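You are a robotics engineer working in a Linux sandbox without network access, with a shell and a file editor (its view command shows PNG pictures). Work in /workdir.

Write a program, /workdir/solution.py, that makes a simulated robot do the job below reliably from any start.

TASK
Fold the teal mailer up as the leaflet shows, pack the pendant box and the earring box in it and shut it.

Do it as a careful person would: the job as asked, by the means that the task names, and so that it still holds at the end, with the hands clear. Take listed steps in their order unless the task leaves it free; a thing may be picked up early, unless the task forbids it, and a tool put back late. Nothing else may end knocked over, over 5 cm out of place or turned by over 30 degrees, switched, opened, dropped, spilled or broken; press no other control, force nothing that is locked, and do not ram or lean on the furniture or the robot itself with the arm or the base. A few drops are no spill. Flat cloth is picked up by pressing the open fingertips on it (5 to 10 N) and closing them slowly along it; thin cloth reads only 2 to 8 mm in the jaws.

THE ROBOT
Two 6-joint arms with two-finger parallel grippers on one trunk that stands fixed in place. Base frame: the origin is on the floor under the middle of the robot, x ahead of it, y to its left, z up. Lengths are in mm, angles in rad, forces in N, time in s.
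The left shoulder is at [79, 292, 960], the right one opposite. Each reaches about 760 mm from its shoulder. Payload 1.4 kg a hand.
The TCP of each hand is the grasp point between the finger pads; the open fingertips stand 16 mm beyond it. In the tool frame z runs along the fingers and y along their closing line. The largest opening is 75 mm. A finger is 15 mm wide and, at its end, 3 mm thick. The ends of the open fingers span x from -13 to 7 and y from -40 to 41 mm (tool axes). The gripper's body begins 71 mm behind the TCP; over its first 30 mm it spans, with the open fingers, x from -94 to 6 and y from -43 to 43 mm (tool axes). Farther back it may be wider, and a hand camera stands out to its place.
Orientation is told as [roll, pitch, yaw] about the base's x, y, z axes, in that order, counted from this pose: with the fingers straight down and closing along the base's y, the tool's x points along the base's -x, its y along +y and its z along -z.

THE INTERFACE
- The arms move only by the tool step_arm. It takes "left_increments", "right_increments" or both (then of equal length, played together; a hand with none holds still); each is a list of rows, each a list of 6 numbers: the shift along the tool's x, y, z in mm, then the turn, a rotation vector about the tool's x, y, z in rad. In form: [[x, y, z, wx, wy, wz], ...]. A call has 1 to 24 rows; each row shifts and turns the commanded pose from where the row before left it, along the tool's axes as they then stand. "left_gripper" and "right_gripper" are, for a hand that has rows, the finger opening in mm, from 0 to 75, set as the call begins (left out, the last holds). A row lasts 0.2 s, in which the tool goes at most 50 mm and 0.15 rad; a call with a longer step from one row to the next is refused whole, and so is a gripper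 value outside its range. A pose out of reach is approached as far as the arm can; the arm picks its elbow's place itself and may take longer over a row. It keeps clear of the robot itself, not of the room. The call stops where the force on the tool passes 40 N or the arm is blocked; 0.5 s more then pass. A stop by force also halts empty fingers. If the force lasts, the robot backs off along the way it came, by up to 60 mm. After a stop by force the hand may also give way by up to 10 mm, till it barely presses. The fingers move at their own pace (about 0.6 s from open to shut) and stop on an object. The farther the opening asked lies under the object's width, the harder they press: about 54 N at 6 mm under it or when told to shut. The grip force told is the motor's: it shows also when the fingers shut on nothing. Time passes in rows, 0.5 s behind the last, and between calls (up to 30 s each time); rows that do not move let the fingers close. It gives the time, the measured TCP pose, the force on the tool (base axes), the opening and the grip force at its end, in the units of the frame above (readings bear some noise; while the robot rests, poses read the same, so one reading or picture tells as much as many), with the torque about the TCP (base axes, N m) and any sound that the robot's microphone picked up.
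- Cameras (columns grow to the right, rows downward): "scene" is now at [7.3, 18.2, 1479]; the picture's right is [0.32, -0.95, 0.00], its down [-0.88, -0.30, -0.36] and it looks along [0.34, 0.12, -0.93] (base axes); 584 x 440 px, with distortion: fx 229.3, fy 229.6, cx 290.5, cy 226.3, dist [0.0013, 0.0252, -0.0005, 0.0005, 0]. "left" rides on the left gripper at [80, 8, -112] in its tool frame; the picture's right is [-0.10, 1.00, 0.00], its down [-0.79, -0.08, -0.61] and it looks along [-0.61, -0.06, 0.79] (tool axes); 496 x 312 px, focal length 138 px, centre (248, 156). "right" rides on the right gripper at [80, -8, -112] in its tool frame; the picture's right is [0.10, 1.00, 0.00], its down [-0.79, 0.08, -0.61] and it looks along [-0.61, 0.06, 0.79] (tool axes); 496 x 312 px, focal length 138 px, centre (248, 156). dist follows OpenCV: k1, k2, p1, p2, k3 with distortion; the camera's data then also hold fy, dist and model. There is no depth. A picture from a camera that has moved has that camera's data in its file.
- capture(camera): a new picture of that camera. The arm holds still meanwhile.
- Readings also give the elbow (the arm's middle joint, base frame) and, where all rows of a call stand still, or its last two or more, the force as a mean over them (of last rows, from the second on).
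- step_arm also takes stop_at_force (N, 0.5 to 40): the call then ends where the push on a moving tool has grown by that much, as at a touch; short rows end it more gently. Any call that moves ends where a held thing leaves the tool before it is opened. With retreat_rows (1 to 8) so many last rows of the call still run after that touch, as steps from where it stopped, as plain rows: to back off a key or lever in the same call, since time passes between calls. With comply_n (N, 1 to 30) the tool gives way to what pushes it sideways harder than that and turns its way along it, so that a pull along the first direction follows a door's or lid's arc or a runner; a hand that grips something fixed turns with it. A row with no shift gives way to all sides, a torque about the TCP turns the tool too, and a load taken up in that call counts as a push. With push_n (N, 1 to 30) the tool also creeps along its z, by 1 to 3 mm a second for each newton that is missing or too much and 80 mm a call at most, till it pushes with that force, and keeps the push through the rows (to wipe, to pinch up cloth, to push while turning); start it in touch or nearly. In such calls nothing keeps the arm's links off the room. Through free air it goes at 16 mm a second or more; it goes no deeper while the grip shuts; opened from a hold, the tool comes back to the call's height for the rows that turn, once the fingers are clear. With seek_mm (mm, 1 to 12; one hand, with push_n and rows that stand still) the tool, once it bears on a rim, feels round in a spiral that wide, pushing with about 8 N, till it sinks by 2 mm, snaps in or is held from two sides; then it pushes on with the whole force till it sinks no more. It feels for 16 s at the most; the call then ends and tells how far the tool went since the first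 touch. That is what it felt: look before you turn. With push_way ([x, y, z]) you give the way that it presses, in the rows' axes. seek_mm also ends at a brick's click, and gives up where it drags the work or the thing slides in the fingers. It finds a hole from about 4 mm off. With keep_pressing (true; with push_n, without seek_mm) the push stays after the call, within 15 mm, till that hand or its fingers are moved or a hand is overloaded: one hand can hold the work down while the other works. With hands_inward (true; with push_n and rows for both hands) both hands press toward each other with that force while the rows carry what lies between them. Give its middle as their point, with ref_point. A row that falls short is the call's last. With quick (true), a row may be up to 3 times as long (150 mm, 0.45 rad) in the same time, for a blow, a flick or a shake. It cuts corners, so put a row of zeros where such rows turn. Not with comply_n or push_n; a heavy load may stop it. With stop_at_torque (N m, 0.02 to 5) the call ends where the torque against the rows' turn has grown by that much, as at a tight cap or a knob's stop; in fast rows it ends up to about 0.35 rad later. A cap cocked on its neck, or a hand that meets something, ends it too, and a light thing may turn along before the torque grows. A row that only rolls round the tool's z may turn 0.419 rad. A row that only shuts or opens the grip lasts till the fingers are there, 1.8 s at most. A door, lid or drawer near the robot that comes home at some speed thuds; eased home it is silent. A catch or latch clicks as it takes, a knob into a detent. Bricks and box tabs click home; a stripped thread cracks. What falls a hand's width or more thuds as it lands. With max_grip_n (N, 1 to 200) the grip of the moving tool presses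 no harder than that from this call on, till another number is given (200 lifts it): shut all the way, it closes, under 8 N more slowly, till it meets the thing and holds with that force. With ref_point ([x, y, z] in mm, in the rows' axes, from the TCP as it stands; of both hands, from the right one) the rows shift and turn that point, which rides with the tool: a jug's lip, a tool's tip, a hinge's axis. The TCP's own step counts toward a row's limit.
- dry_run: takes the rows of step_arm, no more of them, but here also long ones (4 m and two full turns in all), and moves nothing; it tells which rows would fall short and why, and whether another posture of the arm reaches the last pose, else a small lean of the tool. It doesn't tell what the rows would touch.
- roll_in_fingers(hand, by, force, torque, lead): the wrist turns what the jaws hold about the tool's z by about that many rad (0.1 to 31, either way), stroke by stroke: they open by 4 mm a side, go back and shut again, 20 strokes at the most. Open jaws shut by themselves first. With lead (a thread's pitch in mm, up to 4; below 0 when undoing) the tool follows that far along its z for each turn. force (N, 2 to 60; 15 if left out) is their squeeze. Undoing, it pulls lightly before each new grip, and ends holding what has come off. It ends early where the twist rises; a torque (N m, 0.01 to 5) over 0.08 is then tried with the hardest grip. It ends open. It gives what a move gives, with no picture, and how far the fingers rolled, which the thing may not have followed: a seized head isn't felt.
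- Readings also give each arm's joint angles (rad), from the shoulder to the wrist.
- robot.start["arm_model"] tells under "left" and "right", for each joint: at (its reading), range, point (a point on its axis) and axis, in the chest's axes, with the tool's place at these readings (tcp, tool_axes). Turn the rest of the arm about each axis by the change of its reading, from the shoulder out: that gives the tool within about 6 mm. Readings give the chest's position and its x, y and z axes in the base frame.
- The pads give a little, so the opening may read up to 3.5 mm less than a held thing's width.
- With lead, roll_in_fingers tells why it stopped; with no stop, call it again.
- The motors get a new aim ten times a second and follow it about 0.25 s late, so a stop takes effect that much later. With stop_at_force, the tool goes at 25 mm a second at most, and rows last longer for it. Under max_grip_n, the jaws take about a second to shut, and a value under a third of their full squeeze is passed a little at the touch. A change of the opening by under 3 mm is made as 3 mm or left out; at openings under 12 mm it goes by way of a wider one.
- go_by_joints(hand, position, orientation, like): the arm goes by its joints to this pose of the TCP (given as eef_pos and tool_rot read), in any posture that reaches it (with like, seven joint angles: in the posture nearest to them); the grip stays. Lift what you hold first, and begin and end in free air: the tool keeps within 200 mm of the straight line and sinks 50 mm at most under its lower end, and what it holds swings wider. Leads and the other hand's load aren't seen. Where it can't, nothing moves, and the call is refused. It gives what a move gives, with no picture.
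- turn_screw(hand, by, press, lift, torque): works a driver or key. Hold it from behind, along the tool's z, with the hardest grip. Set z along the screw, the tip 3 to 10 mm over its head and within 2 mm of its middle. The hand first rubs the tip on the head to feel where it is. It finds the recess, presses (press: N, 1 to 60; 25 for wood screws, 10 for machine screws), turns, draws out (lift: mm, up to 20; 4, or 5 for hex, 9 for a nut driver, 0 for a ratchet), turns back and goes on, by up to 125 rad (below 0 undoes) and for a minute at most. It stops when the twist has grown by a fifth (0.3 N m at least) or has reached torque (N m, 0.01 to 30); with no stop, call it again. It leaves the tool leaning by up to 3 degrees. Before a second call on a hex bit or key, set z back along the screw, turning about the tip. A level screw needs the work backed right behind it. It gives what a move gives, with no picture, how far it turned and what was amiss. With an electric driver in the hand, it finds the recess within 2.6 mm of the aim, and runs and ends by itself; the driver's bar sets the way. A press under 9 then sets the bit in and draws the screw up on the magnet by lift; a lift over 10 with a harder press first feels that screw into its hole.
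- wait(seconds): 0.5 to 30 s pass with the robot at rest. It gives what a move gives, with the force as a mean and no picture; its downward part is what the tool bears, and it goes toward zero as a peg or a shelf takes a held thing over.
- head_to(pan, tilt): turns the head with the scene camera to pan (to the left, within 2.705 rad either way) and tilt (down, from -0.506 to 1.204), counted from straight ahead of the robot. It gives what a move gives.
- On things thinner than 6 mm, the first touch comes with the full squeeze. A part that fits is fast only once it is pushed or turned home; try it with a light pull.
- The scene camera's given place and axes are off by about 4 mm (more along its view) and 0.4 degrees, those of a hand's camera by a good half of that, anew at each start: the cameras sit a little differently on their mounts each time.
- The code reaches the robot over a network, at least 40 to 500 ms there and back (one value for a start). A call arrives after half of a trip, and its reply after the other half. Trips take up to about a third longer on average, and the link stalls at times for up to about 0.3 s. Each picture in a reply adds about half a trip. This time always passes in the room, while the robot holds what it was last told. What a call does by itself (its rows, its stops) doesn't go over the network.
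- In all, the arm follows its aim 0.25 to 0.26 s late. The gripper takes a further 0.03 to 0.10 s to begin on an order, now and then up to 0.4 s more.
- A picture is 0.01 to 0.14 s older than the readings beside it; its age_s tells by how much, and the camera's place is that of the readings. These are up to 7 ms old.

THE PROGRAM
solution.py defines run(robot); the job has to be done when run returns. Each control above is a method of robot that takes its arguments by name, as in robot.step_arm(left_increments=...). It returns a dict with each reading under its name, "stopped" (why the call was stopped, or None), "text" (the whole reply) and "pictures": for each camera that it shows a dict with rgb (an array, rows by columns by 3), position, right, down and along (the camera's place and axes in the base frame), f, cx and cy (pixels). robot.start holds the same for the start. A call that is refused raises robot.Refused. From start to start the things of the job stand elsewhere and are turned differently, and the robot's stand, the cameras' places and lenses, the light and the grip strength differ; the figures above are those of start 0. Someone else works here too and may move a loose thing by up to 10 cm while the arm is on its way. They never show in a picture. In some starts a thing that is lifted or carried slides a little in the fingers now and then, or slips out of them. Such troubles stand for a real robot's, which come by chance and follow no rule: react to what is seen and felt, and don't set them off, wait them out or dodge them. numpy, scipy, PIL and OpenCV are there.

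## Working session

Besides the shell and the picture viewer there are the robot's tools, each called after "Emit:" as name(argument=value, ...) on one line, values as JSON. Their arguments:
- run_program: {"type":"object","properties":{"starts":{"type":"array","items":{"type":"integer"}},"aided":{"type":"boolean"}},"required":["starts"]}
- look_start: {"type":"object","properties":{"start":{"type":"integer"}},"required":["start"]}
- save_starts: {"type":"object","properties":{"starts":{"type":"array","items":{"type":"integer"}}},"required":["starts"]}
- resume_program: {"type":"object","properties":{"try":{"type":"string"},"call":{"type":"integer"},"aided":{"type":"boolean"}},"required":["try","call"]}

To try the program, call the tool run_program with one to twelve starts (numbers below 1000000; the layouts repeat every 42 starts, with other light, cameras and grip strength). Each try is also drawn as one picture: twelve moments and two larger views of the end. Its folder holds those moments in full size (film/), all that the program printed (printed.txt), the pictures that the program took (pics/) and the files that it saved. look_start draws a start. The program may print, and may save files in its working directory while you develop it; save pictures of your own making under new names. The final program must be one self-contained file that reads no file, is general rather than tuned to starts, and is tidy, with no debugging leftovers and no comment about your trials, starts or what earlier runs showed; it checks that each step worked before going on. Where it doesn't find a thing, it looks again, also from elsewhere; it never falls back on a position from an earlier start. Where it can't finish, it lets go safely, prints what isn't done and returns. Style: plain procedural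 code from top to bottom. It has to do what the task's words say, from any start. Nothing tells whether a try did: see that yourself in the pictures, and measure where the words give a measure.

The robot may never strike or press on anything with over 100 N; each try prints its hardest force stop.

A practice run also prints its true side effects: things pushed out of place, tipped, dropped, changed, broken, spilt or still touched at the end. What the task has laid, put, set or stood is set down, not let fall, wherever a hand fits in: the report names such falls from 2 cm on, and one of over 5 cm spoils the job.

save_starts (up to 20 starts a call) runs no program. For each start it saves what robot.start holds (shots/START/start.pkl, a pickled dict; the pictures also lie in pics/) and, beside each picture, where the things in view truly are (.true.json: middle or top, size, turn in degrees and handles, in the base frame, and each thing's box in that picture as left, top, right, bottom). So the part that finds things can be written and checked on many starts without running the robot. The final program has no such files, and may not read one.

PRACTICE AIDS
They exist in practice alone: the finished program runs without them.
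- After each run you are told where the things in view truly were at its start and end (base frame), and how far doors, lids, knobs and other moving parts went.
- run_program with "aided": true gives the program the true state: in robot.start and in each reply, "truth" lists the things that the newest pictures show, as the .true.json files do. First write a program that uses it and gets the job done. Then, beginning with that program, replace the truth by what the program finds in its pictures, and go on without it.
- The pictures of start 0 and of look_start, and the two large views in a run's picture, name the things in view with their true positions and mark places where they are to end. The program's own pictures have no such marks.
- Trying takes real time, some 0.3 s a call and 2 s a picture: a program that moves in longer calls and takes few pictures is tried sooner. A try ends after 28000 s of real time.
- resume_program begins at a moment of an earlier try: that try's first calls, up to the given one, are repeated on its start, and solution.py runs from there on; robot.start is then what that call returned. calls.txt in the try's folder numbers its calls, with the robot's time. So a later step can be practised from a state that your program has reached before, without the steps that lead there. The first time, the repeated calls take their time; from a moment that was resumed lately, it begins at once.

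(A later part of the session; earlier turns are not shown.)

```bash
cd /workdir && cat ops.py dev.py x1.py
```

```text
from motion import *


# ---------------------------------------------------------------- working the card

FINGERTIP = np.array([(x, y, 0) for x in (-6, 6) for y in (-2.6, 2.6)])
SPRING = 0.042  # N mm for each degree of spring in a millimetre of crease
ELASTIC = 14.5  # degrees that a crease bends before it takes a set
SET = 0.6  # the share of a further bend that stays


def lead(R, direction):
    """How far the fingertips stand out from their middle in this direction."""
    return (FINGERTIP @ np.swapaxes(R[..., :3, :3], -1, -2) * np.asarray(direction)[..., None, :]).sum(-1).max(-1)


def spring(name, bent, rest):
    """Torque (N mm) of a crease that rested at one angle and is bent on to another."""
    outline = OUTLINE[INDEX[name]]
    return SPRING * np.ptp(outline[np.abs(outline[:, 0]) < 1, 1]) * (bent - np.maximum(rest, SET * (bent - ELASTIC)))


def sweep(name, first, last, count=7):
    return shape({name: np.linspace(first, last, count)})


def home(hand):
    return pose(stance(-35 * SIDE[hand]), [300, 320 * SIDE[hand], 970])


def let_go(hand):
    """Take a holding hand off the card."""
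    hold = S['hold'].pop(hand, None)
    if hold is not None:
        move(hand, S['goal'][hand][0], speed=20)
        S['bear'][hand] = np.zeros(3)
    if hold == 'press':
        move(hand, shift(0, 0, 14) @ S['goal'][hand][0] @ shift(0, 0, -20), speed=25)
    elif hold == 'pinch':
        move(hand, S['goal'][hand][0], grip=30, max_grip_n=200)
        move(hand, S['goal'][hand][0] @ shift(0, 0, -45), speed=25)


def park(hand):
    let_go(hand)
    if np.linalg.norm((S['goal'][hand][0] - home(hand))[:3, 3]) > 5:
        travel(hand, home(hand))


def clear_of(hand, q):
    """Send the other hand home if it is idle and stands in the way of these joint angles."""
    let_go(hand)
    if other(hand) not in S['hold'] and arm_gap(hand, q, S['q'][other(hand)]).min() < 30:
        park(other(hand))


def press(hand, spots, force, shapes=None, beside=None):
    """Pin a flat part of the blank with the shut fingers, somewhere within spots, clear of these shapes and of the other arm."""
    count = 800
    shapes = shape()[None] if shapes is None else shapes
    R = stances(count, 45)
    places = np.c_[RANDOM.uniform(*spots, (count, 2)), 2 * CARD + lead(R, [0, 0, -1])]
    contact = pose(R, apply(mailer(), places))
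    cost = 8 * (1 + R[:, 2, 2]) + np.maximum(20 - inland(apply(mailer(shapes), places)).min(0), 0)
    above = shift(0, 0, 14) @ contact @ shift(0, 0, -20)
    paths = np.stack([above] + [pose(R, apply(mailer(x), places)) for x in shapes], 1)
    beside = None if beside is None else np.vstack([beside[:1], beside])
    numbers, q, marks = rate(hand, paths, 0, np.vstack([shape(), shapes]), cost, 200, beside)
    if not len(numbers) or marks[0] < -15:
        raise Trouble('the %s hand cannot pin the card' % hand)
    contact = contact[numbers[0]]
    clear_of(hand, q[0])
    travel(hand, above[numbers[0]], 0)
    settle(hand, shift(0, 0, 6) @ contact, within=2.5, tries=1)
    move(hand, [contact, contact], [[0, 0, -3], [0, 0, -force]], speed=8)
    S['hold'][hand] = 'press'
    debug('press', hand, 'mark %.1f' % marks[0], described(contact), described(where(hand)), S['reply'][hand + '_force'])
    return q[0, 1:]


def toward(target, count=5):
    return shape({key: np.linspace(angle(key), value, count) for key, value in zip(('x', 'y', 'yaw'), target)})


def slide(target, weight=8):
    """Slide the flat blank to another place (x, y, yaw) under both hands."""
    q = press('left', ((-75, 130), (-30, 200)), weight, toward(target))
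    press('right', ((20, -100), (80, -65)), weight, toward(target), q)
    for _ in range(3):
        paths = {}
        for hand in HANDS:
            track = apply(mailer(toward(target)) @ inv(mailer()), where(hand)[:3, 3])
            track[:, 2] = S['goal'][hand][0][2, 3]
            pull = 0.4 * weight * unit(np.gradient(track, axis=0)) - [0, 0, weight]
            paths[hand] = aim_along(hand, pose(S['goal'][hand][0], track), pull)
        drive(paths, speed=12)
        S['x'][:3] = target
        look('left', 'right', 'scene')
        if np.linalg.norm((S['x'][:3] - target) * [1, 1, 3]) < 12:
            break
    for hand in HANDS:
        S['goal'][hand] = pose(S['goal'][hand][0], [*where(hand)[:2, 3], S['goal'][hand][0][2, 3]]), S['goal'][hand][1]
        let_go(hand)


def lever(hand, grip=10, weight=25):
    """Lift the flat front wall with one hand: one fingertip pins the base down inside the crease,
    the other grips the wall's edge, and the hand rolls over the first."""
    name, count, span = 'front wall', 900, 74
    for to in range(75, 40, -5):
        shapes = sweep(name, angle(name), to, 9)
        line = apply(inv(mailer()) @ panel(name, shapes), [62.5, 0, -CARD]) - [0, span - 114, 2 * CARD]
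        roll = np.degrees(np.arctan2(line[:, 2], -line[:, 1]))
        way, pitch = RANDOM.choice([-1, 1], count), RANDOM.uniform(-1, 1, (2, count)) * [[4], [30]]
        along = RANDOM.choice([-1, 1], count) * RANDOM.uniform(24, 76, count)
        pitches = pitch[0, :, None] + (pitch[1] - pitch[0])[:, None] * np.linspace(0, 1, 9) ** 2
        R = turn(2, -90) @ turn(1, -roll) @ turn(0, pitches) @ stance(90 * way)[:, None]
        arc = mailer() @ shift(along[:, None], span - 114, 2 * CARD + 6 * np.abs(np.sin(np.radians(pitches)))) @ pose(R, line / 2)
        outer = shift(0, -way * span / 2, 0)
        touch = arc[:, 0] @ outer @ turn(0, -4 * way) @ inv(outer)
        landing = shift(*(-7 * mailer()[:3, 1])) @ touch
        paths = np.concatenate([(shift(0, 0, 25) @ landing)[:, None], landing[:, None], arc], 1)
        cost = 0.2 * np.abs(pitch[0]) + 0.1 * np.abs(pitch[1]) + 0.05 * np.abs(np.abs(along) - 40) + np.maximum(25 - inland(apply(landing @ outer, [0, 0, 0])), 0)
        numbers, q, marks = rate(hand, paths, 75, shapes[[0, 0, *range(9)]], cost, 100)
        if len(numbers) and marks[0] > 4:
            break
    else:
        raise Trouble('the %s hand cannot reach the %s' % (hand, name))
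    best = numbers[0]
    arc, landing, touch = arc[best], landing[best], touch[best]
    debug('lever', hand, to, 'mark', marks[0], described(arc[0]), described(landing), described(arc[-1]))
    clear_of(hand, q[0])
    travel(hand, paths[best, 0], 75)
    settle(hand, shift(0, 0, 7) @ landing, within=2, tries=1)
    S['bear'][hand] = outer[best, :3, 3]
    inward = mailer()[:3, 1]
    move(hand, [landing, landing, shift(*(4 * inward)) @ touch], [[0, 0, 0], [0, 0, -5], inward * 3 - [0, 0, 4]], speed=5)
    off = (where(hand) - touch)[:3, 3]
    debug('touch', off, described(where(hand)), S['reply'][hand + '_force'])
    arc = shift(*(off * [1, 1, 0] - 2 * inward)) @ arc
    S['bear'][hand] = -0.2 * outer[best, :3, 3]
    move(hand, arc[0], [0, 0, -weight], speed=6)
    move(hand, arc[0], [0, 0, -weight], grip=59, max_grip_n=grip)
    debug('gripped', S['reply'][hand + '_width'], S['reply'][hand + '_grasp_force'], described(where(hand)), S['reply'][hand + '_force'])
    S['bear'][hand] = -outer[best, :3, 3]
    move(hand, arc[1:], [0, 0, -weight], speed=9)
    debug('rolled', S['reply'][hand + '_width'], described(where(hand)), described(arc[-1]), S['reply'][hand + '_force'])
    peek(hand, name)
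    note(S['robot'].wait(seconds=8))
    move(hand, arc[-1], [0, 0, -weight / 2], grip=75, max_grip_n=200)
    S['bear'][hand] = np.zeros(3)
    here = shift(0, 0, 14) @ arc[-1]
    move(hand, [here, shift(0, 0, 10) @ here @ shift(0, 0, -30)], speed=12)
    S['x'][SLOT[name]] = 0.68 * (to - 8 - ELASTIC)


def grasps(spots, tilt, way):
    """Hand poses in a panel's frame: the fingers lie on its faces and point to its crease, tilted within its plane."""
    return shift(spots[:, 0], spots[:, 1]) @ turn(2, tilt) @ turn(1, -90) @ turn(2, 90 * way)


def pinch(hands, shapes, across=(-75, 75), tilts=(-35, 35)):
    """Take the raised front wall by its faces so that the hand can follow it through these shapes.
    The fingers may begin steeper than the wall."""
    name, count, best = 'front wall', 1000, None
    first = angle(name)
    for skew in (0, 8, 16, 24) if first < 60 else (0,):
        spots, tilt = RANDOM.uniform((32, across[0]), (38, across[1]), (count, 2)), RANDOM.uniform(*tilts, count)
        held = grasps(spots, tilt, RANDOM.choice([-1, 1], count))
        run = np.vstack([shape({name: first + skew}), shapes])
        frames = panel(name, run)
        arc = frames @ held[:, None]
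        opening = 32 + 28 * np.sin(np.radians(skew))
        start = shift(*(apply(panel(name), [48, 0, 0]) - apply(frames[0], [48, 0, 0]))) @ arc[:, 0]
        approach = np.stack([start @ shift(0, 0, -50), start @ shift(0, 0, -33), start, arc[:, 0]], 1)
        cost = 0.05 * np.abs(tilt - np.mean(tilts)) + 0.15 * skew + 20 * (np.abs(spots[:, 1] + 15 * np.tan(np.radians(tilt))) < 22)
        for hand in hands:
            numbers, q, marks = rate(hand, arc, 3, run, cost, 80)
            if len(numbers):
                some, near, more = rate(hand, approach[numbers, :3], opening, None, 14 - marks, 40, touching=0.4)
                if len(some) and (best is None or more[0] > best[0]):
                    best = more[0], hand, approach[numbers[some[0]]], opening, np.vstack([near[0], q[some[0]]]), skew
    if best is None or best[0] < -10:
        raise Trouble('no hand can take the ' + name)
    mark, hand, approach, opening, q, skew = best
    debug('pinch', hand, 'mark %.1f skew %d opening %.0f' % (mark, skew, opening), described(approach[2]))
    clear_of(hand, q)
    travel(hand, approach[0], opening)
    settle(hand, approach[1], within=2, tries=1)
    settle(hand, approach[2], within=2, tries=1)
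    move(hand, approach[3], grip=0, max_grip_n=200, speed=6, rest=1)
    debug('pinched', S['reply'][hand + '_width'], described(where(hand)), S['reply'][hand + '_force'])
    if S['reply'][hand + '_width'] < 1.3:
        raise Trouble('the pinch missed')
    S['opening'][hand] = 3
    S['x'][SLOT[name]] += skew
    S['hold'][hand], S['rest'] = 'pinch', first
    S['grasp'] = inv(panel(name)) @ approach[3]
    S['bear'][hand] = apply(inv(S['grasp']), [0, S['grasp'][1, 3], 0])
    peek(hand, name)
    return hand


def wall_loads(shapes, forces):
    """What a hand that pinches the front wall has to exert in these shapes: the forces and the crease's spring."""
    shapes = np.atleast_2d(shapes)
    torque = spring('front wall', shapes[:, SLOT['front wall']], S['rest'])
    return np.c_[np.zeros((len(shapes), 3)) + forces, -torque[:, None] * panel('front wall', shapes)[:, :3, 1]]


def lead_by_wall(hand, shapes, forces=(0, 0, -2), speed=14):
    """Take the mailer through these shapes by its pinched front wall."""
    move(hand, panel('front wall', shapes) @ S['grasp'], wall_loads(shapes, forces), speed=speed)
    S['x'][:22] = np.atleast_2d(shapes)[-1]
    S['rest'] = max(S['rest'], SET * (np.atleast_2d(shapes)[:, SLOT['front wall']].max() - ELASTIC))
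    debug('led', described(where(hand)), described(S['goal'][hand][0]), S['reply'][hand + '_force'])


def carried(R, frames, share):
    """Stances (N) that turn along with a panel (K frames) by a share of its turn: (N, K)."""
    spin = Rotation.from_matrix(frames[1:, :3, :3] @ np.swapaxes(frames[:-1, :3, :3], 1, 2)).as_rotvec()
    spin = np.cumsum(np.vstack([np.zeros(3), spin]), 0)
    turns = Rotation.from_rotvec((share[:, None, None] * spin).reshape(-1, 3)).as_matrix()
    return pose(turns.reshape(len(R), -1, 3, 3) @ R[:, None, :3, :3], np.zeros(3))


def touching_paths(name, shapes, spots, R, way=1):
    """Paths that lead the shut fingers, in stances R (N, K), against spots (N, K) of a panel; way is +1 for its outer face.
    Also gives how far the fingertips' middle stays off the panel."""
    frames = panel(name, shapes)
    local = inv(frames) @ pose(R, (frames @ shift(spots[..., 0], spots[..., 1]))[..., :3, 3])
    balls = hand_balls(0)[:42]
    c = apply(local, balls[:, :3])
    outside = (c[..., :2] @ BORDER[INDEX[name], :, :2].T + BORDER[INDEX[name], :, 2]).max(-1)
    depth = way * c[..., 2] + CARD + np.sqrt(np.maximum(balls[:, 3] ** 2 - np.maximum(outside, 0) ** 2, 0))
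    back = np.where(outside < balls[:, 3], depth, 0).max(-1)
    return frames @ shift(0, 0, -way * back) @ local, back


def raise_back(most=146):
    """The right hand lifts the blank by its front wall, the left gets under the back wall and pushes it over."""
    rest = angle('front wall')
    bent = np.array([44, 56, 70, 85, 100, 115, 130, most])
    shapes = shape({'back wall': bent, 'front wall': np.interp(bent, [85, 130], [90, 36])})
    lifted = shape({'front wall': 42, 'tilt': -20, 'lift': 135})
    upright = sweep('front wall', rest + 16, 90, 4)
    pinch(['right'], np.vstack([upright[-1], lifted, shapes[-1]]))
    lead_by_wall('right', upright)
    note(S['robot'].wait(seconds=6))
    S['rest'] = 50
    peek('right', 'front wall')
    count = 3000
    toward = S['x'][2] + RANDOM.uniform(50, 140, count)
    R = stance(toward + RANDOM.choice([-90, 90], count) + RANDOM.uniform(-15, 15, count), toward, RANDOM.uniform(64, 85, count))
    R = carried(R, panel('back wall', shapes), RANDOM.uniform(0.4, 0.9, count))
    spots = np.stack(np.broadcast_arrays(np.interp(bent, [44, 100], [60, 50]), RANDOM.uniform(-40, 40, (count, 1))), -1)
    arcs, back = touching_paths('back wall', shapes, spots, R)
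    beside = joints_for('right', panel('front wall', shapes) @ S['grasp'])
    steps = [0, *range(len(bent))]
    numbers, q, marks = rate('left', arcs[:, steps], 0, np.vstack([lifted, shapes]), 0.5 * np.maximum(back.max(1) - 7, 0), 300, beside[steps])
    arc = arcs[numbers[0]]
    debug('back', marks[0], described(arc[0]), described(arc[-1]))
    lead_by_wall('right', np.linspace(shape({'front wall': 50}), lifted, 4), (0, 0, 0.5))
    peek('right', 'front wall')
    travel('left', arc[0], 0)
    settle('left', arc[0], within=2.5, tries=1)
    peek('left', 'back wall')
    normals = panel('back wall', shapes)[:, :3, 2]
    forces = normals * (spring('back wall', bent, 0) / spots[0, :, 0])[:, None]
    move('left', arc[0], forces[0] / 2)
    lead_by_wall('right', np.linspace(lifted, shapes[0], 5), -forces[0] * np.linspace(0, 1, 5)[:, None] - [0, 0, 2])
    peek('right', 'back wall')
    holding = wall_loads(shapes, -forces * [1, 1, 0] * np.interp(bent, [100, most], [1, 0.5])[:, None] - np.maximum(forces * [0, 0, 1], 0) - [0, 0, 3])
    walls = panel('front wall', shapes) @ S['grasp']
    for part in ([0, 1, 2], [3, 4], [5, 6, 7]):
        drive({'left': aim_along('left', arc[part], forces[part]), 'right': aim_along('right', walls[part], holding[part])}, speed=12)
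        S['x'][:22] = shapes[part[-1]]
        debug('pushed', bent[part[-1]], described(where('left')), described(arc[part[-1]]), described(where('right')), described(walls[part[-1]]))
        peek('right', 'back wall')
    note(S['robot'].wait(seconds=10))
    part = [6, 5, 4, 3]
    fade = np.array([0.6, 0.35, 0.1, 0])[:, None]
    holding[part, :3] *= fade
    drive({'left': aim_along('left', arc[part], forces[part] * fade), 'right': aim_along('right', walls[part], holding[part])}, speed=16)
    move('left', shift(*(-20 * normals[3])) @ arc[3] @ shift(0, 0, -30), speed=20)
    S['x'][:22] = shape({'back wall': 88, 'front wall': 90})
    peek('right', 'back wall')
from ops import *
import sys, pickle, os, time
np.set_printoptions(precision=1, suppress=True, linewidth=200)
CAL = {15: {'left': ([-0.72, 0.49, -0.15, -6.33, -1.51, 1.38], [-14.91, 2.55, -0.59]), 'right': ([-0.46, 1.88, -1.9, 8.06, -1.18, 5.46], [15.06, -8.56, -3.76])}}
def debug(*a): print('%6.1f' % S['reply']['clock'], *a, *[l for l in S['reply']['text'].split('\n') if 'click' in l or 'sound' in l.lower() or 'thud' in l])
def described(T):
    T = inv(mailer()) @ T; u = -T[:3, 2]; lean = np.degrees(np.arccos(np.clip(u[2], -1, 1))); to = np.degrees(np.arctan2(u[1], u[0]))
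    R = turn(2, to) @ turn(1, -lean) @ turn(2, -to) @ T
    return '(%.1f %.1f %.1f|y%.0f l%.0f>%.0f)' % (*T[:3, 3], np.degrees(np.arctan2(-R[1, 0], -R[0, 0])), lean, to)
def short(n): return ''.join(w[0] for w in n.split())
def take_truth(truth, tag='', use=True):
    T = {t['name']: t for t in truth}
    m = T.get('teal mailer'); a = {n: T['teal mailer ' + n]['now'] for n in NAMES if 'teal mailer ' + n in T}
    debug('TRUTH', tag, m and (m['centre'], m['yaw'], m['tilt']), ' '.join('%s %.1f' % (short(n), v) for n, v in a.items() if abs(v) > .4), '?' + ','.join(short(n) for n in NAMES[1:] if n not in a))
    if not use or os.environ.get('FAKE') and tag: return
    for n, v in a.items(): S['x'][2 + INDEX[n]] = v
    if m:
        S['x'][:3] = *m['centre'][:2], m['yaw']
        F = panels(shape()); num = den = 0
        for n in a:
            if a[n] == a[n] and abs(F[INDEX[n], 2, 2] - 1) < .01:
                p = (apply(F[INDEX[n]], [*(OUTLINE[INDEX[n]].min(0) + OUTLINE[INDEX[n]].max(0)) / 2, 0]) - F[0, :3, 3])[:2]; t = np.array(T['teal mailer ' + n]['centre'][:2]) - F[0, :2, 3]
                num += p[0] * t[1] - p[1] * t[0]; den += p @ p
        if den > 3e4: S['x'][2] += np.clip(np.degrees(num / den), -.5, .5)
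    for n, key in (('order board', 'board'), ('mailer leaflet', 'leaflet'), ('pendant box', 'pendant'), ('earring box', 'earring')):
        if n in T: S['things'][key] = shift(*T[n]['centre']) @ turn(2, T[n]['yaw']), np.array(T[n]['size']) / 2
    if 'mailer leaflet' in T:
        t = T['mailer leaflet']
        S['things']['leaflet'] = shift(*t['centre']) @ turn(2, t['yaw']) @ turn(0, 54) @ shift(0, 0, -58), np.array([210, 164, 60.])
    if 'order board' not in T and 'pendant box' in T and 'earring box' in T and 'board' not in S['things']:
        a, b = np.array(T['pendant box']['centre']), np.array(T['earring box']['centre'])
        S['things']['board'] = shift(*(a + b)[:2] / 2, 746) @ turn(2, np.degrees(np.arctan2(*(a - b)[1::-1]))), np.array([100, 60, 6.])
def snap(cam, tag):
    r = S['robot'].capture(camera=cam)
    S['log'].append(dict(tag=tag, cam=cam, pic=r['pictures'][cam], truth=r.get('truth'), q=dict(S['q']), aim=dict(S['aim']), x=S['x'].copy(), opening=dict(S['opening']), r={k: v for k, v in S['reply'].items() if k != 'pictures'}))
    return r['truth']
def peek(hand, name):
    t = snap(hand, 'peek')
    if not any(x['name'] == 'teal mailer ' + name for x in t): t = t + snap('scene', 'peek')
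    take_truth(t, 'peek', False)
def look(*cams):
    if os.environ.get("FAKE"): return
    take_truth(sum([snap(c, 'look') for c in cams or ('scene',)], []), 'look')
def begin(robot, cal=15):
    if not os.environ.get('FAKE'): sys.stdout = open('out.txt', 'w', buffering=1)
    S.update(robot=Counted(robot), calls=0, x=np.zeros(52), things={}, hold={}, edge=np.array([.707, .707, 270 * .707]), bear={h: np.zeros(3) for h in HANDS}, log=[])
    for h in HANDS:
        dq, t = CAL[cal][h]
        S['x'][ARM[h]:ARM[h] + 9] = *(np.degrees(dq) / 100 * ([-1, 1, 1, 1, -1, -1] if h == 'left' else 1)), *(np.array(t) + [0, 0, 3.7])
    note(robot.start if 'left_eef_pos' in robot.start else robot.wait(seconds=.5))
    S['aim'] = dict(S['q']); S['goal'] = {h: (where(h), np.zeros(6)) for h in HANDS}
    S['opening'] = {h: float(round(S['reply'][h + '_width'])) for h in HANDS}
    take_truth(robot.start.get('truth') or [])
def checkpoint(name):
    "the state, to be embedded for resume_program"
    note(S['robot'].wait(seconds=.5))
    pickle.dump({k: v for k, v in S.items() if k not in ('robot', 'log', 'reply')}, open('state_%s.pkl' % name, 'wb'))
    debug('CHECKPOINT', name, 'call', S['calls'])
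class Counted:
    def __init__(s, r): s.r = r
    def __getattr__(s, k):
        v = getattr(s.r, k)
        if k in ('start', 'Refused'): return v
        S['calls'] += 1
        return v
def resume(robot):
    import base64
    if not os.environ.get('FAKE'): sys.stdout = open('out.txt', 'w', buffering=1)
    S.update(pickle.loads(base64.b64decode(STATE)), robot=Counted(robot), log=[])
    if os.environ.get('FAKE'):
        robot.G = globals(); robot.T = {h: forward(h, S['aim'][h]) for h in HANDS}; robot.w = dict(S['opening']); note(robot.reply())
    else: note(robot.start)
def run(robot):
    try: job(robot)
    except Exception:
        import traceback; traceback.print_exc(file=sys.stdout)
    if not os.environ.get('FAKE'): pickle.dump(S['log'], open('log.pkl', 'wb'))
from dev import *
def job(robot):
    begin(robot)
    slide((400, 80, -3))
    look('left', 'scene')
    lever('left')
    look('left', 'scene')
    if angle('front wall') < 18: return
    checkpoint('a')
    raise_back()
    look('left', 'right', 'scene')
    checkpoint('b')
    note(S['robot'].wait(seconds=30))
    look('left', 'right', 'scene')
```

```bash
cd /workdir; cat fake.py embed.py mk.sh out.sh logpics.py util.py fit0.py cal0.py; cat tmp/feas.py tmp/feas2.py; ls runs
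```

```text
"ideal dummy robot: runs solution.py offline"
import sys,runpy,os,json,time
import util
from kin import *
class Fake:
    class Refused(Exception): pass
    def __init__(s,n):
        s.start=util.start(n);s.start['truth']=list(util.truth(n).values())
        s.T={h:reading(s.start,h) for h in HANDS};s.n=0;s.t=0;s.w={h:75 for h in HANDS}
    def reply(s):
        r=dict(stopped=None,text='',clock=s.t)
        for h in HANDS:
            T=s.T[h]
            G=s.G['S']
            if np.any(G['goal'][h][1]) if 'goal' in G else False: T=forward(h,s.G['joints_for'](h,G['goal'][h][0]))
            r[h+'_eef_pos']=T[:3,3]*1;r[h+'_tool_rot']=Rotation.from_matrix((T@DOWN)[:3,:3]).as_euler('xyz');r[h+'_force']=[0,0,0];r[h+'_width']=max(2.6,s.w[h]);r[h+'_grasp_force']=0;r[h+'_ft_torque']=[0,0,0]
        return r
    def step_arm(s,**k):
        s.n+=1;s.t+=.7
        for i in range(max(len(k.get(h+'_increments',[])) for h in HANDS)):
            s.t+=.2
            for h in HANDS:
                if h+'_increments' in k:
                    r=k[h+'_increments'][i];s.T[h]=s.T[h]@twist(r);s.w[h]=k.get(h+'_gripper',s.w[h])
                    assert np.linalg.norm(r[:3])<50 and np.linalg.norm(r[3:])<.15,r
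        return s.reply()
    def wait(s,**k): return s.reply()
    def capture(s,camera): return dict(pictures=s.start['pictures'],truth=s.start['truth'])
f=Fake(int(sys.argv[1]));os.chdir('/workdir/tmp');os.environ['FAKE']='1'
f.G={};exec(compile(open('/workdir/solution.py').read(),'solution.py','exec'),f.G);t=time.time();f.G['run'](f);print('calls',f.n,'cpu',round(time.time()-t))
"embed.py RUN name -> state.py"
import sys,base64,glob,pickle
r=glob.glob('/workdir/runs/%s*'%sys.argv[1].zfill(3))[0]
b=open('%s/state_%s.pkl'%(r,sys.argv[2]),'rb').read()
open('/workdir/state.py','w').write('STATE = %r\n'%base64.b64encode(b))
print(r.split('/')[-1],'call',pickle.loads(b)['calls'])
#!/bin/bash
# usage: mk.sh files...   (concatenated into solution.py, local imports dropped)
cd /workdir; cat "$@" | grep -v '^from \(kin\|model\|motion\|ops\|dev\|vision\|steps\) import' > solution.py; python3 -m py_compile solution.py
#!/bin/bash
cd /workdir; R=$(ls -d runs/* | tail -1); echo $R; sed 's/ ?.*//' $R/out.txt | cut -c1-${1:-220}
"logpics.py t0 t1 [cams] : pictures of the last run between two times"
import pickle,cv2,numpy as np,sys,glob,os
if os.path.exists('tmp/a.png'): os.remove('tmp/a.png')
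L=pickle.load(open(sorted(glob.glob('runs/*'))[-1]+'/log.pkl','rb'))
ims=[]
for e in L:
    if float(sys.argv[1])<=e['r']['clock']<=float(sys.argv[2]) and (len(sys.argv)<4 or e['cam'] in sys.argv[3]):
        if os.environ.get('V'): print(e['r']['clock'],e['cam'],[(''.join(w[0] for w in t['name'][12:].split()),t.get('now'),t.get('centre',[0]*3)[2]) for t in e['truth'] if t['name'].startswith('teal')])
        im=cv2.resize(np.ascontiguousarray(e['pic']['rgb'][...,::-1]),(496,312));im=(255*(im/255.)**.75).astype(np.uint8)
        cv2.putText(im,'%s %.1f'%(e['cam'],e['r']['clock']),(3,14),0,.5,(0,255,255),1);ims.append(im)
c=2 if len(ims)<5 else 3
while len(ims)%c: ims.append(ims[0]*0)
cv2.imwrite('tmp/a.png',np.vstack([np.hstack(ims[k:k+c]) for k in range(0,len(ims),c)]))
import json,pickle,cv2,numpy as np
def truth(s):
    T={}
    for c in ['scene','left','right']:
        for t in json.load(open(f'/workdir/shots/{s}/pics/000_{c}.true.json'))['things']: T[t['name']]=t
    return T
def start(s): return pickle.load(open(f'/workdir/shots/{s}/start.pkl','rb'))
def mpose(T):
    m=T['teal mailer']; c=np.array(m['centre'])
    if 'teal mailer tuck flap' in T:
        v=np.array(T['teal mailer tuck flap']['centre'])-c; a=np.arctan2(v[1],v[0])-np.pi/2
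    else: a=np.radians(m['yaw'])
    return c,a
def Rz(a): return np.array([[np.cos(a),-np.sin(a),0],[np.sin(a),np.cos(a),0],[0,0,1]])
def proj(p,P):
    d=np.asarray(P,float)-p['position']
    x=d@np.asarray(p['right']);y=d@np.asarray(p['down']);z=d@np.asarray(p['along'])
    x=x/z;y=y/z
    if 'dist' in p:
        k1,k2,p1,p2,k3=p['dist'][:5]; r=x*x+y*y; g=1+k1*r+k2*r*r+k3*r**3
        x,y=x*g+2*p1*x*y+p2*(r+2*x*x),y*g+p1*(r+2*y*y)+2*p2*x*y
    return np.stack([p['cx']+p['f']*x,p['cy']+p.get('fy',p['f'])*y],-1)
def rect(p,c,a,x0,x1,y0,y1,sc,z=742.5):
    X,Y=np.meshgrid(np.arange(x0,x1,1/sc),np.arange(y1,y0,-1/sc))
    P=np.stack([X,Y,X*0],-1)@Rz(a).T+[c[0],c[1],z]
    uv=proj(p,P).astype(np.float32)
    return cv2.remap(p['rgb'],uv[...,0],uv[...,1],cv2.INTER_CUBIC)
from lib import *
from util import proj
from scipy.optimize import least_squares
from scipy.ndimage import map_coordinates
half=[(0,-104),(7,-107),(10,-114),(90,-114),(90,-112),(112,-112),(137,-97.5),(137,-54),None,(137,-52),(156.3,-52),(156.3,-48.5),(224,-45.5),(224,-10),None,(224,10),(224,45.5),(156.3,48.5),(156.3,52),(137,52),None,(137,54),(137,97.5),(112,112),(92,112),None,(100,122),(120,138),(136,159),(136,186),(82,205),(82,214),None,(77,214),(77,252),(72,265),(59,270),(0,270)]
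P=[];N=[]
for a,b in zip(half,half[1:]):
    if a is None or b is None: continue
    a=np.array(a,float);b=np.array(b,float);L=np.linalg.norm(b-a)
    if L<8: continue
    n=int(L/4);d=(b-a)/L
    for t in np.linspace(2,L-2,n):
        p=a+d*t;P+=[[p[0],p[1],3],[-p[0],p[1],3]];N+=[[d[1],-d[0],0],[-d[1],-d[0],0]]
P=np.array(P);N=np.array(N)
def camT(p): return pose(Rot.from_matrix(np.stack([p['right'],p['down'],p['along']],1)).as_matrix(),p['position'])
def pr(p,C,X):
    d=app(inv(C),X);z=np.maximum(d[...,2:],1);return d[...,:2]/z*p['f']+[p['cx'],p['cy']]
def fit(p,C,off=0):
    im=cv2.GaussianBlur(p['rgb'].astype(np.float32),(0,0),.7)
    t=((im[...,1]+im[...,2])/2-im[...,0])/(im.sum(-1)+30)*3
    lum=im.mean(-1)
    for rng in (22,14,8,4,3,3):
        X=P.copy(); X[:,2]=np.where(((C[:3,3]-P)*N).sum(1)>0,.5,3)
        u=pr(p,C,X);u2=pr(p,C,X+np.cross([0,0,1],N));tn=u2-u;tn/=np.linalg.norm(tn,axis=1,keepdims=True)+1e-9
        n=np.stack([tn[:,1],-tn[:,0]],1);n*=np.sign(((pr(p,C,X+N)-u)*n).sum(1))[:,None]
        s=np.arange(-rng-3,rng+3.1,.5);Q=u[:,None]+s[None,:,None]*n[:,None]-off
        v=map_coordinates(t,[Q[...,1],Q[...,0]],order=1,cval=np.nan)
        l=map_coordinates(im[...,0],[Q[...,1],Q[...,0]],order=1,cval=np.nan)
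        g=np.where((v[:,:-12]>.15)&(v[:,12:]<-.1),l[:,8:-4]-l[:,4:-8],0);g=np.nan_to_num(g)
        k=g.argmax(1);ok=(g.max(1)>10)&(app(inv(C),X)[:,2]>20)
        w=np.clip(g-.6*g.max(1,keepdims=True),0,None)*(np.abs(np.arange(g.shape[1])-k[:,None])<5)
        d=(w*s[6:-6]).sum(1)/(w.sum(1)+1e-9)
        tgt=u+d[:,None]*n
        f=lambda x:((pr(p,C@pose(expm(x[:3]/200),x[3:]),X[ok])-tgt[ok])*n[ok]).sum(1)
        r=least_squares(lambda x:np.r_[f(x),x*.03],np.zeros(6),loss='cauchy',f_scale=max(.4,rng/6))
        C=C@pose(expm(r.x[:3]/200),r.x[3:])
    return C,ok.sum(),np.median(np.abs(f(r.x)))
if __name__=='__main__':
  import sys
  L=pickle.load(open(sys.argv[1]+'/log.pkl','rb'));out=[]
  for e in L:
    S['truth']={t['name']:t for t in e['truth']}
    if 'teal mailer' not in S['truth']: continue
    M=true_M();p=e['pic'];C0=inv(M)@camT(p);C,n,res=fit(p,C0)
    h=e['cam'];T0=inv(M)@read(h,e['r']);T=C@inv(C0)@T0
    print(h,n,round(res,2),M[:2,3],'dp',M[:3,:3]@(T[:3,3]-T0[:3,3]),'dR',np.degrees(M[:3,:3]@logm(T[:3,:3]@T0[:3,:3].T)),'tool',np.degrees(logm(T0[:3,:3].T@T[:3,:3])),np.degrees(np.array(e['r'][h+'_joint angles'])[J]).astype(int))
    out.append(dict(e,C=C,M=M,n=n,res=res))
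  pickle.dump(out,open('tmp/cal_'+sys.argv[1].split('/')[-1]+'.pkl','wb'))
from fit0 import *
import util,sys
D=pickle.load(open('tmp/cal_007_start15.pkl','rb'));st=util.start(15)
def grav(m,q):
    T,A,Pp=fk(m,q,True)
    ms=[(1,(Pp[1]+Pp[2])/2,1.4),(2,(Pp[2]+Pp[3])/2,1.0),(3,Pp[4],.45),(4,Pp[5],.4),(5,app(T,[-44,0,-110]),.7)]
    return np.array([sum(np.cross(c-Pp[i],[0,0,-9.81*w])@A[i] for k,c,w in ms if k>=i) for i in range(6)])/1000
for h in HANDS:
    m=arm_model(st,h);E=[e for e in D if e['cam']==h]
    if h=='right': E=E[:11]+E[12:13]+E[14:]
    qs=[np.array(e['r'][h+'_joint angles'])[J] for e in E]
    print(h,'fk-read',np.array([fk(m,q)[:3,3]-read(h,e['r'])[:3,3] for q,e in zip(qs,E)]).std(0))
    G=[grav(m,q) for q in qs]
    Qc=[ik(m,e['cmd'][h],q)[0]-q for q,e in zip(qs,E)]
    for mode in range(4):
        def f(x):
            o=[]
            for e,q,g,dq in zip(E,qs,G,Qc):
                T0=read(h,e['r']);K=inv(T0)@camT(e['pic'])
                d=x[:6]/100+(mode>=1)*x[12:18]/100*g+(mode==2)*x[18:24]*dq+(mode==3)*x[18:24]/100*np.tanh(g*3)
                T=fk(m,q+d)@inv(fk(m,q))@T0@K@pose(expm(x[6:9]/100),x[9:12])@inv(K)
                Tt=pose(np.eye(3),-x[24:27])@e['M']@e['C']@inv(K)
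                o.append(np.r_[T[:3,3]-Tt[:3,3],150*logm(T[:3,:3]@Tt[:3,:3].T)])
            return np.array(o)
        r=least_squares(lambda x:np.r_[f(x).ravel(),x[:6]*.1,x[6:9]*2,x[9:12]*.4,x[12:24]*.2,x[24:]*.1],np.zeros(27))
        np.set_printoptions(precision=2)
        print(mode,f(r.x).std(0),'\n   ',r.x[:6],r.x[6:12],r.x[12:18],r.x[18:24],r.x[24:])
import sys; sys.path.insert(0,'/workdir')
from ops import *
import ops
S.update(x=np.zeros(52),things={},hold={},opening={'left':3,'right':3})
def pinch_mark(hand, shapes, across=(-75, 75), tilts=(-30, 30)):
    name, count, best = 'front wall', 600, -99
    first = angle(name)
    for skew in (0, 8, 16, 24) if first < 60 else (0,):
        spots, tilt = RANDOM.uniform((32, across[0]), (38, across[1]), (count, 2)), RANDOM.uniform(*tilts, count)
        held = grasps(spots, tilt, RANDOM.choice([-1, 1], count))
        run = np.vstack([shape({name: first + skew}), shapes])
        frames = panel(name, run)
        arc = frames @ held[:, None]
        opening = 32 + 28 * np.sin(np.radians(skew))
        start = shift(*(apply(panel(name), [48, 0, 0]) - apply(frames[0], [48, 0, 0]))) @ arc[:, 0]
        approach = np.stack([start @ shift(0, 0, -50), start @ shift(0, 0, -33), start, arc[:, 0]], 1)
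        cost = 0.05 * np.abs(tilt - np.mean(tilts)) + 0.15 * skew + 20 * (np.abs(spots[:, 1] + 15 * np.tan(np.radians(tilt))) < 22)
        numbers, q, marks = rate(hand, arc, 3, run, cost, 30)
        if len(numbers):
            some, near, more = rate(hand, approach[numbers, :3], opening, None, 14 - marks, 20,touching=.4)
            if len(some): best=max(best,more[0])
    return best
if __name__=='__main__':
  for yaw in (-15,-30,-45,-60,-75,-85):
    print('yaw',yaw,'  pinch@28 L/R | swing L')
    for x in (300,350,400,450,500):
        row=''
        for y in (0,60,120,180):
            S['x'][:22]=0;S['x'][:3]=x,y,yaw;S['x'][3]=28
            a=[pinch_mark(h,shape({'front wall':[65]})) for h in HANDS]
            S['x'][3]=35;most=145
            tilt = np.array([0,30,60,85,115,most]);wall = np.interp(tilt, [0, 16, 60, 100, most], [50, 36, 2, 8, 2])
            up = shape({'tilt': tilt, 'back wall': tilt, 'front wall': wall})
            tilt = np.array([88,30,0]);down = shape({'tilt': tilt, 'back wall': np.maximum(tilt, 88), 'front wall': np.interp(tilt, [0, 88, most], [100, 12, 2])})
            b=pinch_mark('left',np.vstack([up,down]),(25,75))
            row+='   %3.0f/%3.0f|%3.0f'%(*a,b)
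        print(x,row)
from feas import *
def left_mark(most=146):
    bent = np.array([46, 70, 100, 130, most]);count=1000
    shapes = shape({'back wall': bent, 'front wall': np.interp(bent, [85, 130], [90, 36])})
    toward = S['x'][2] + RANDOM.uniform(50, 140, count)
    R = stance(toward + RANDOM.choice([-90, 90], count) + RANDOM.uniform(-15, 15, count), toward, RANDOM.uniform(64, 85, count))
    R = carried(R, panel('back wall', shapes), RANDOM.uniform(0.4, 0.9, count))
    spots = np.stack(np.broadcast_arrays(np.interp(bent, [44, 100], [60, 50]), RANDOM.uniform(-40, 40, (count, 1))), -1)
    arcs, back = touching_paths('back wall', shapes, spots, R)
    numbers, q, marks = rate('left', arcs, 0, shapes, 0.5 * np.maximum(back.max(1) - 7, 0), 100)
    return marks[0] if len(marks) else -99
for yaw in (-10,0,10,20,30):
    print('yaw',yaw,' most swing R | mark | left')
    for x in (400,440,480):
        row=''
        for y in (-60,0,50,100,150):
            S['x'][:22]=0;S['x'][:3]=x,y,yaw;S['x'][3]=35
            for most in (110,100,90,80,70):
                tilt = np.linspace(0,most,4);wall = np.interp(tilt, [0, 16, 60, 100, 145], [50, 36, 2, 2, 2])
                up = np.vstack([shape({'tilt': tilt, 'back wall': tilt, 'front wall': wall}),shape({'front wall':[90,36],'back wall':50})])
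                b=pinch_mark('right',up,(-75,75),(-45,45))
                if b>-1: break
            row+='   %3d|%3.0f|%3.0f'%(most,b,left_mark())
        print(x,row)
004_start14
005_start2
006_start15
006_start2
007_start15
008_start15
009_start15
010_start15
011_start15
012_start15
013_start15
014_start15
015_start15
016_start15
017_start15
018_start15
019_start15
020_start15
021_start15
022_start15
023_start15
024_start15
025_start15
026_start15
027_start15
028_start15
029_start15
030_start15
031_start15
032_start15
```

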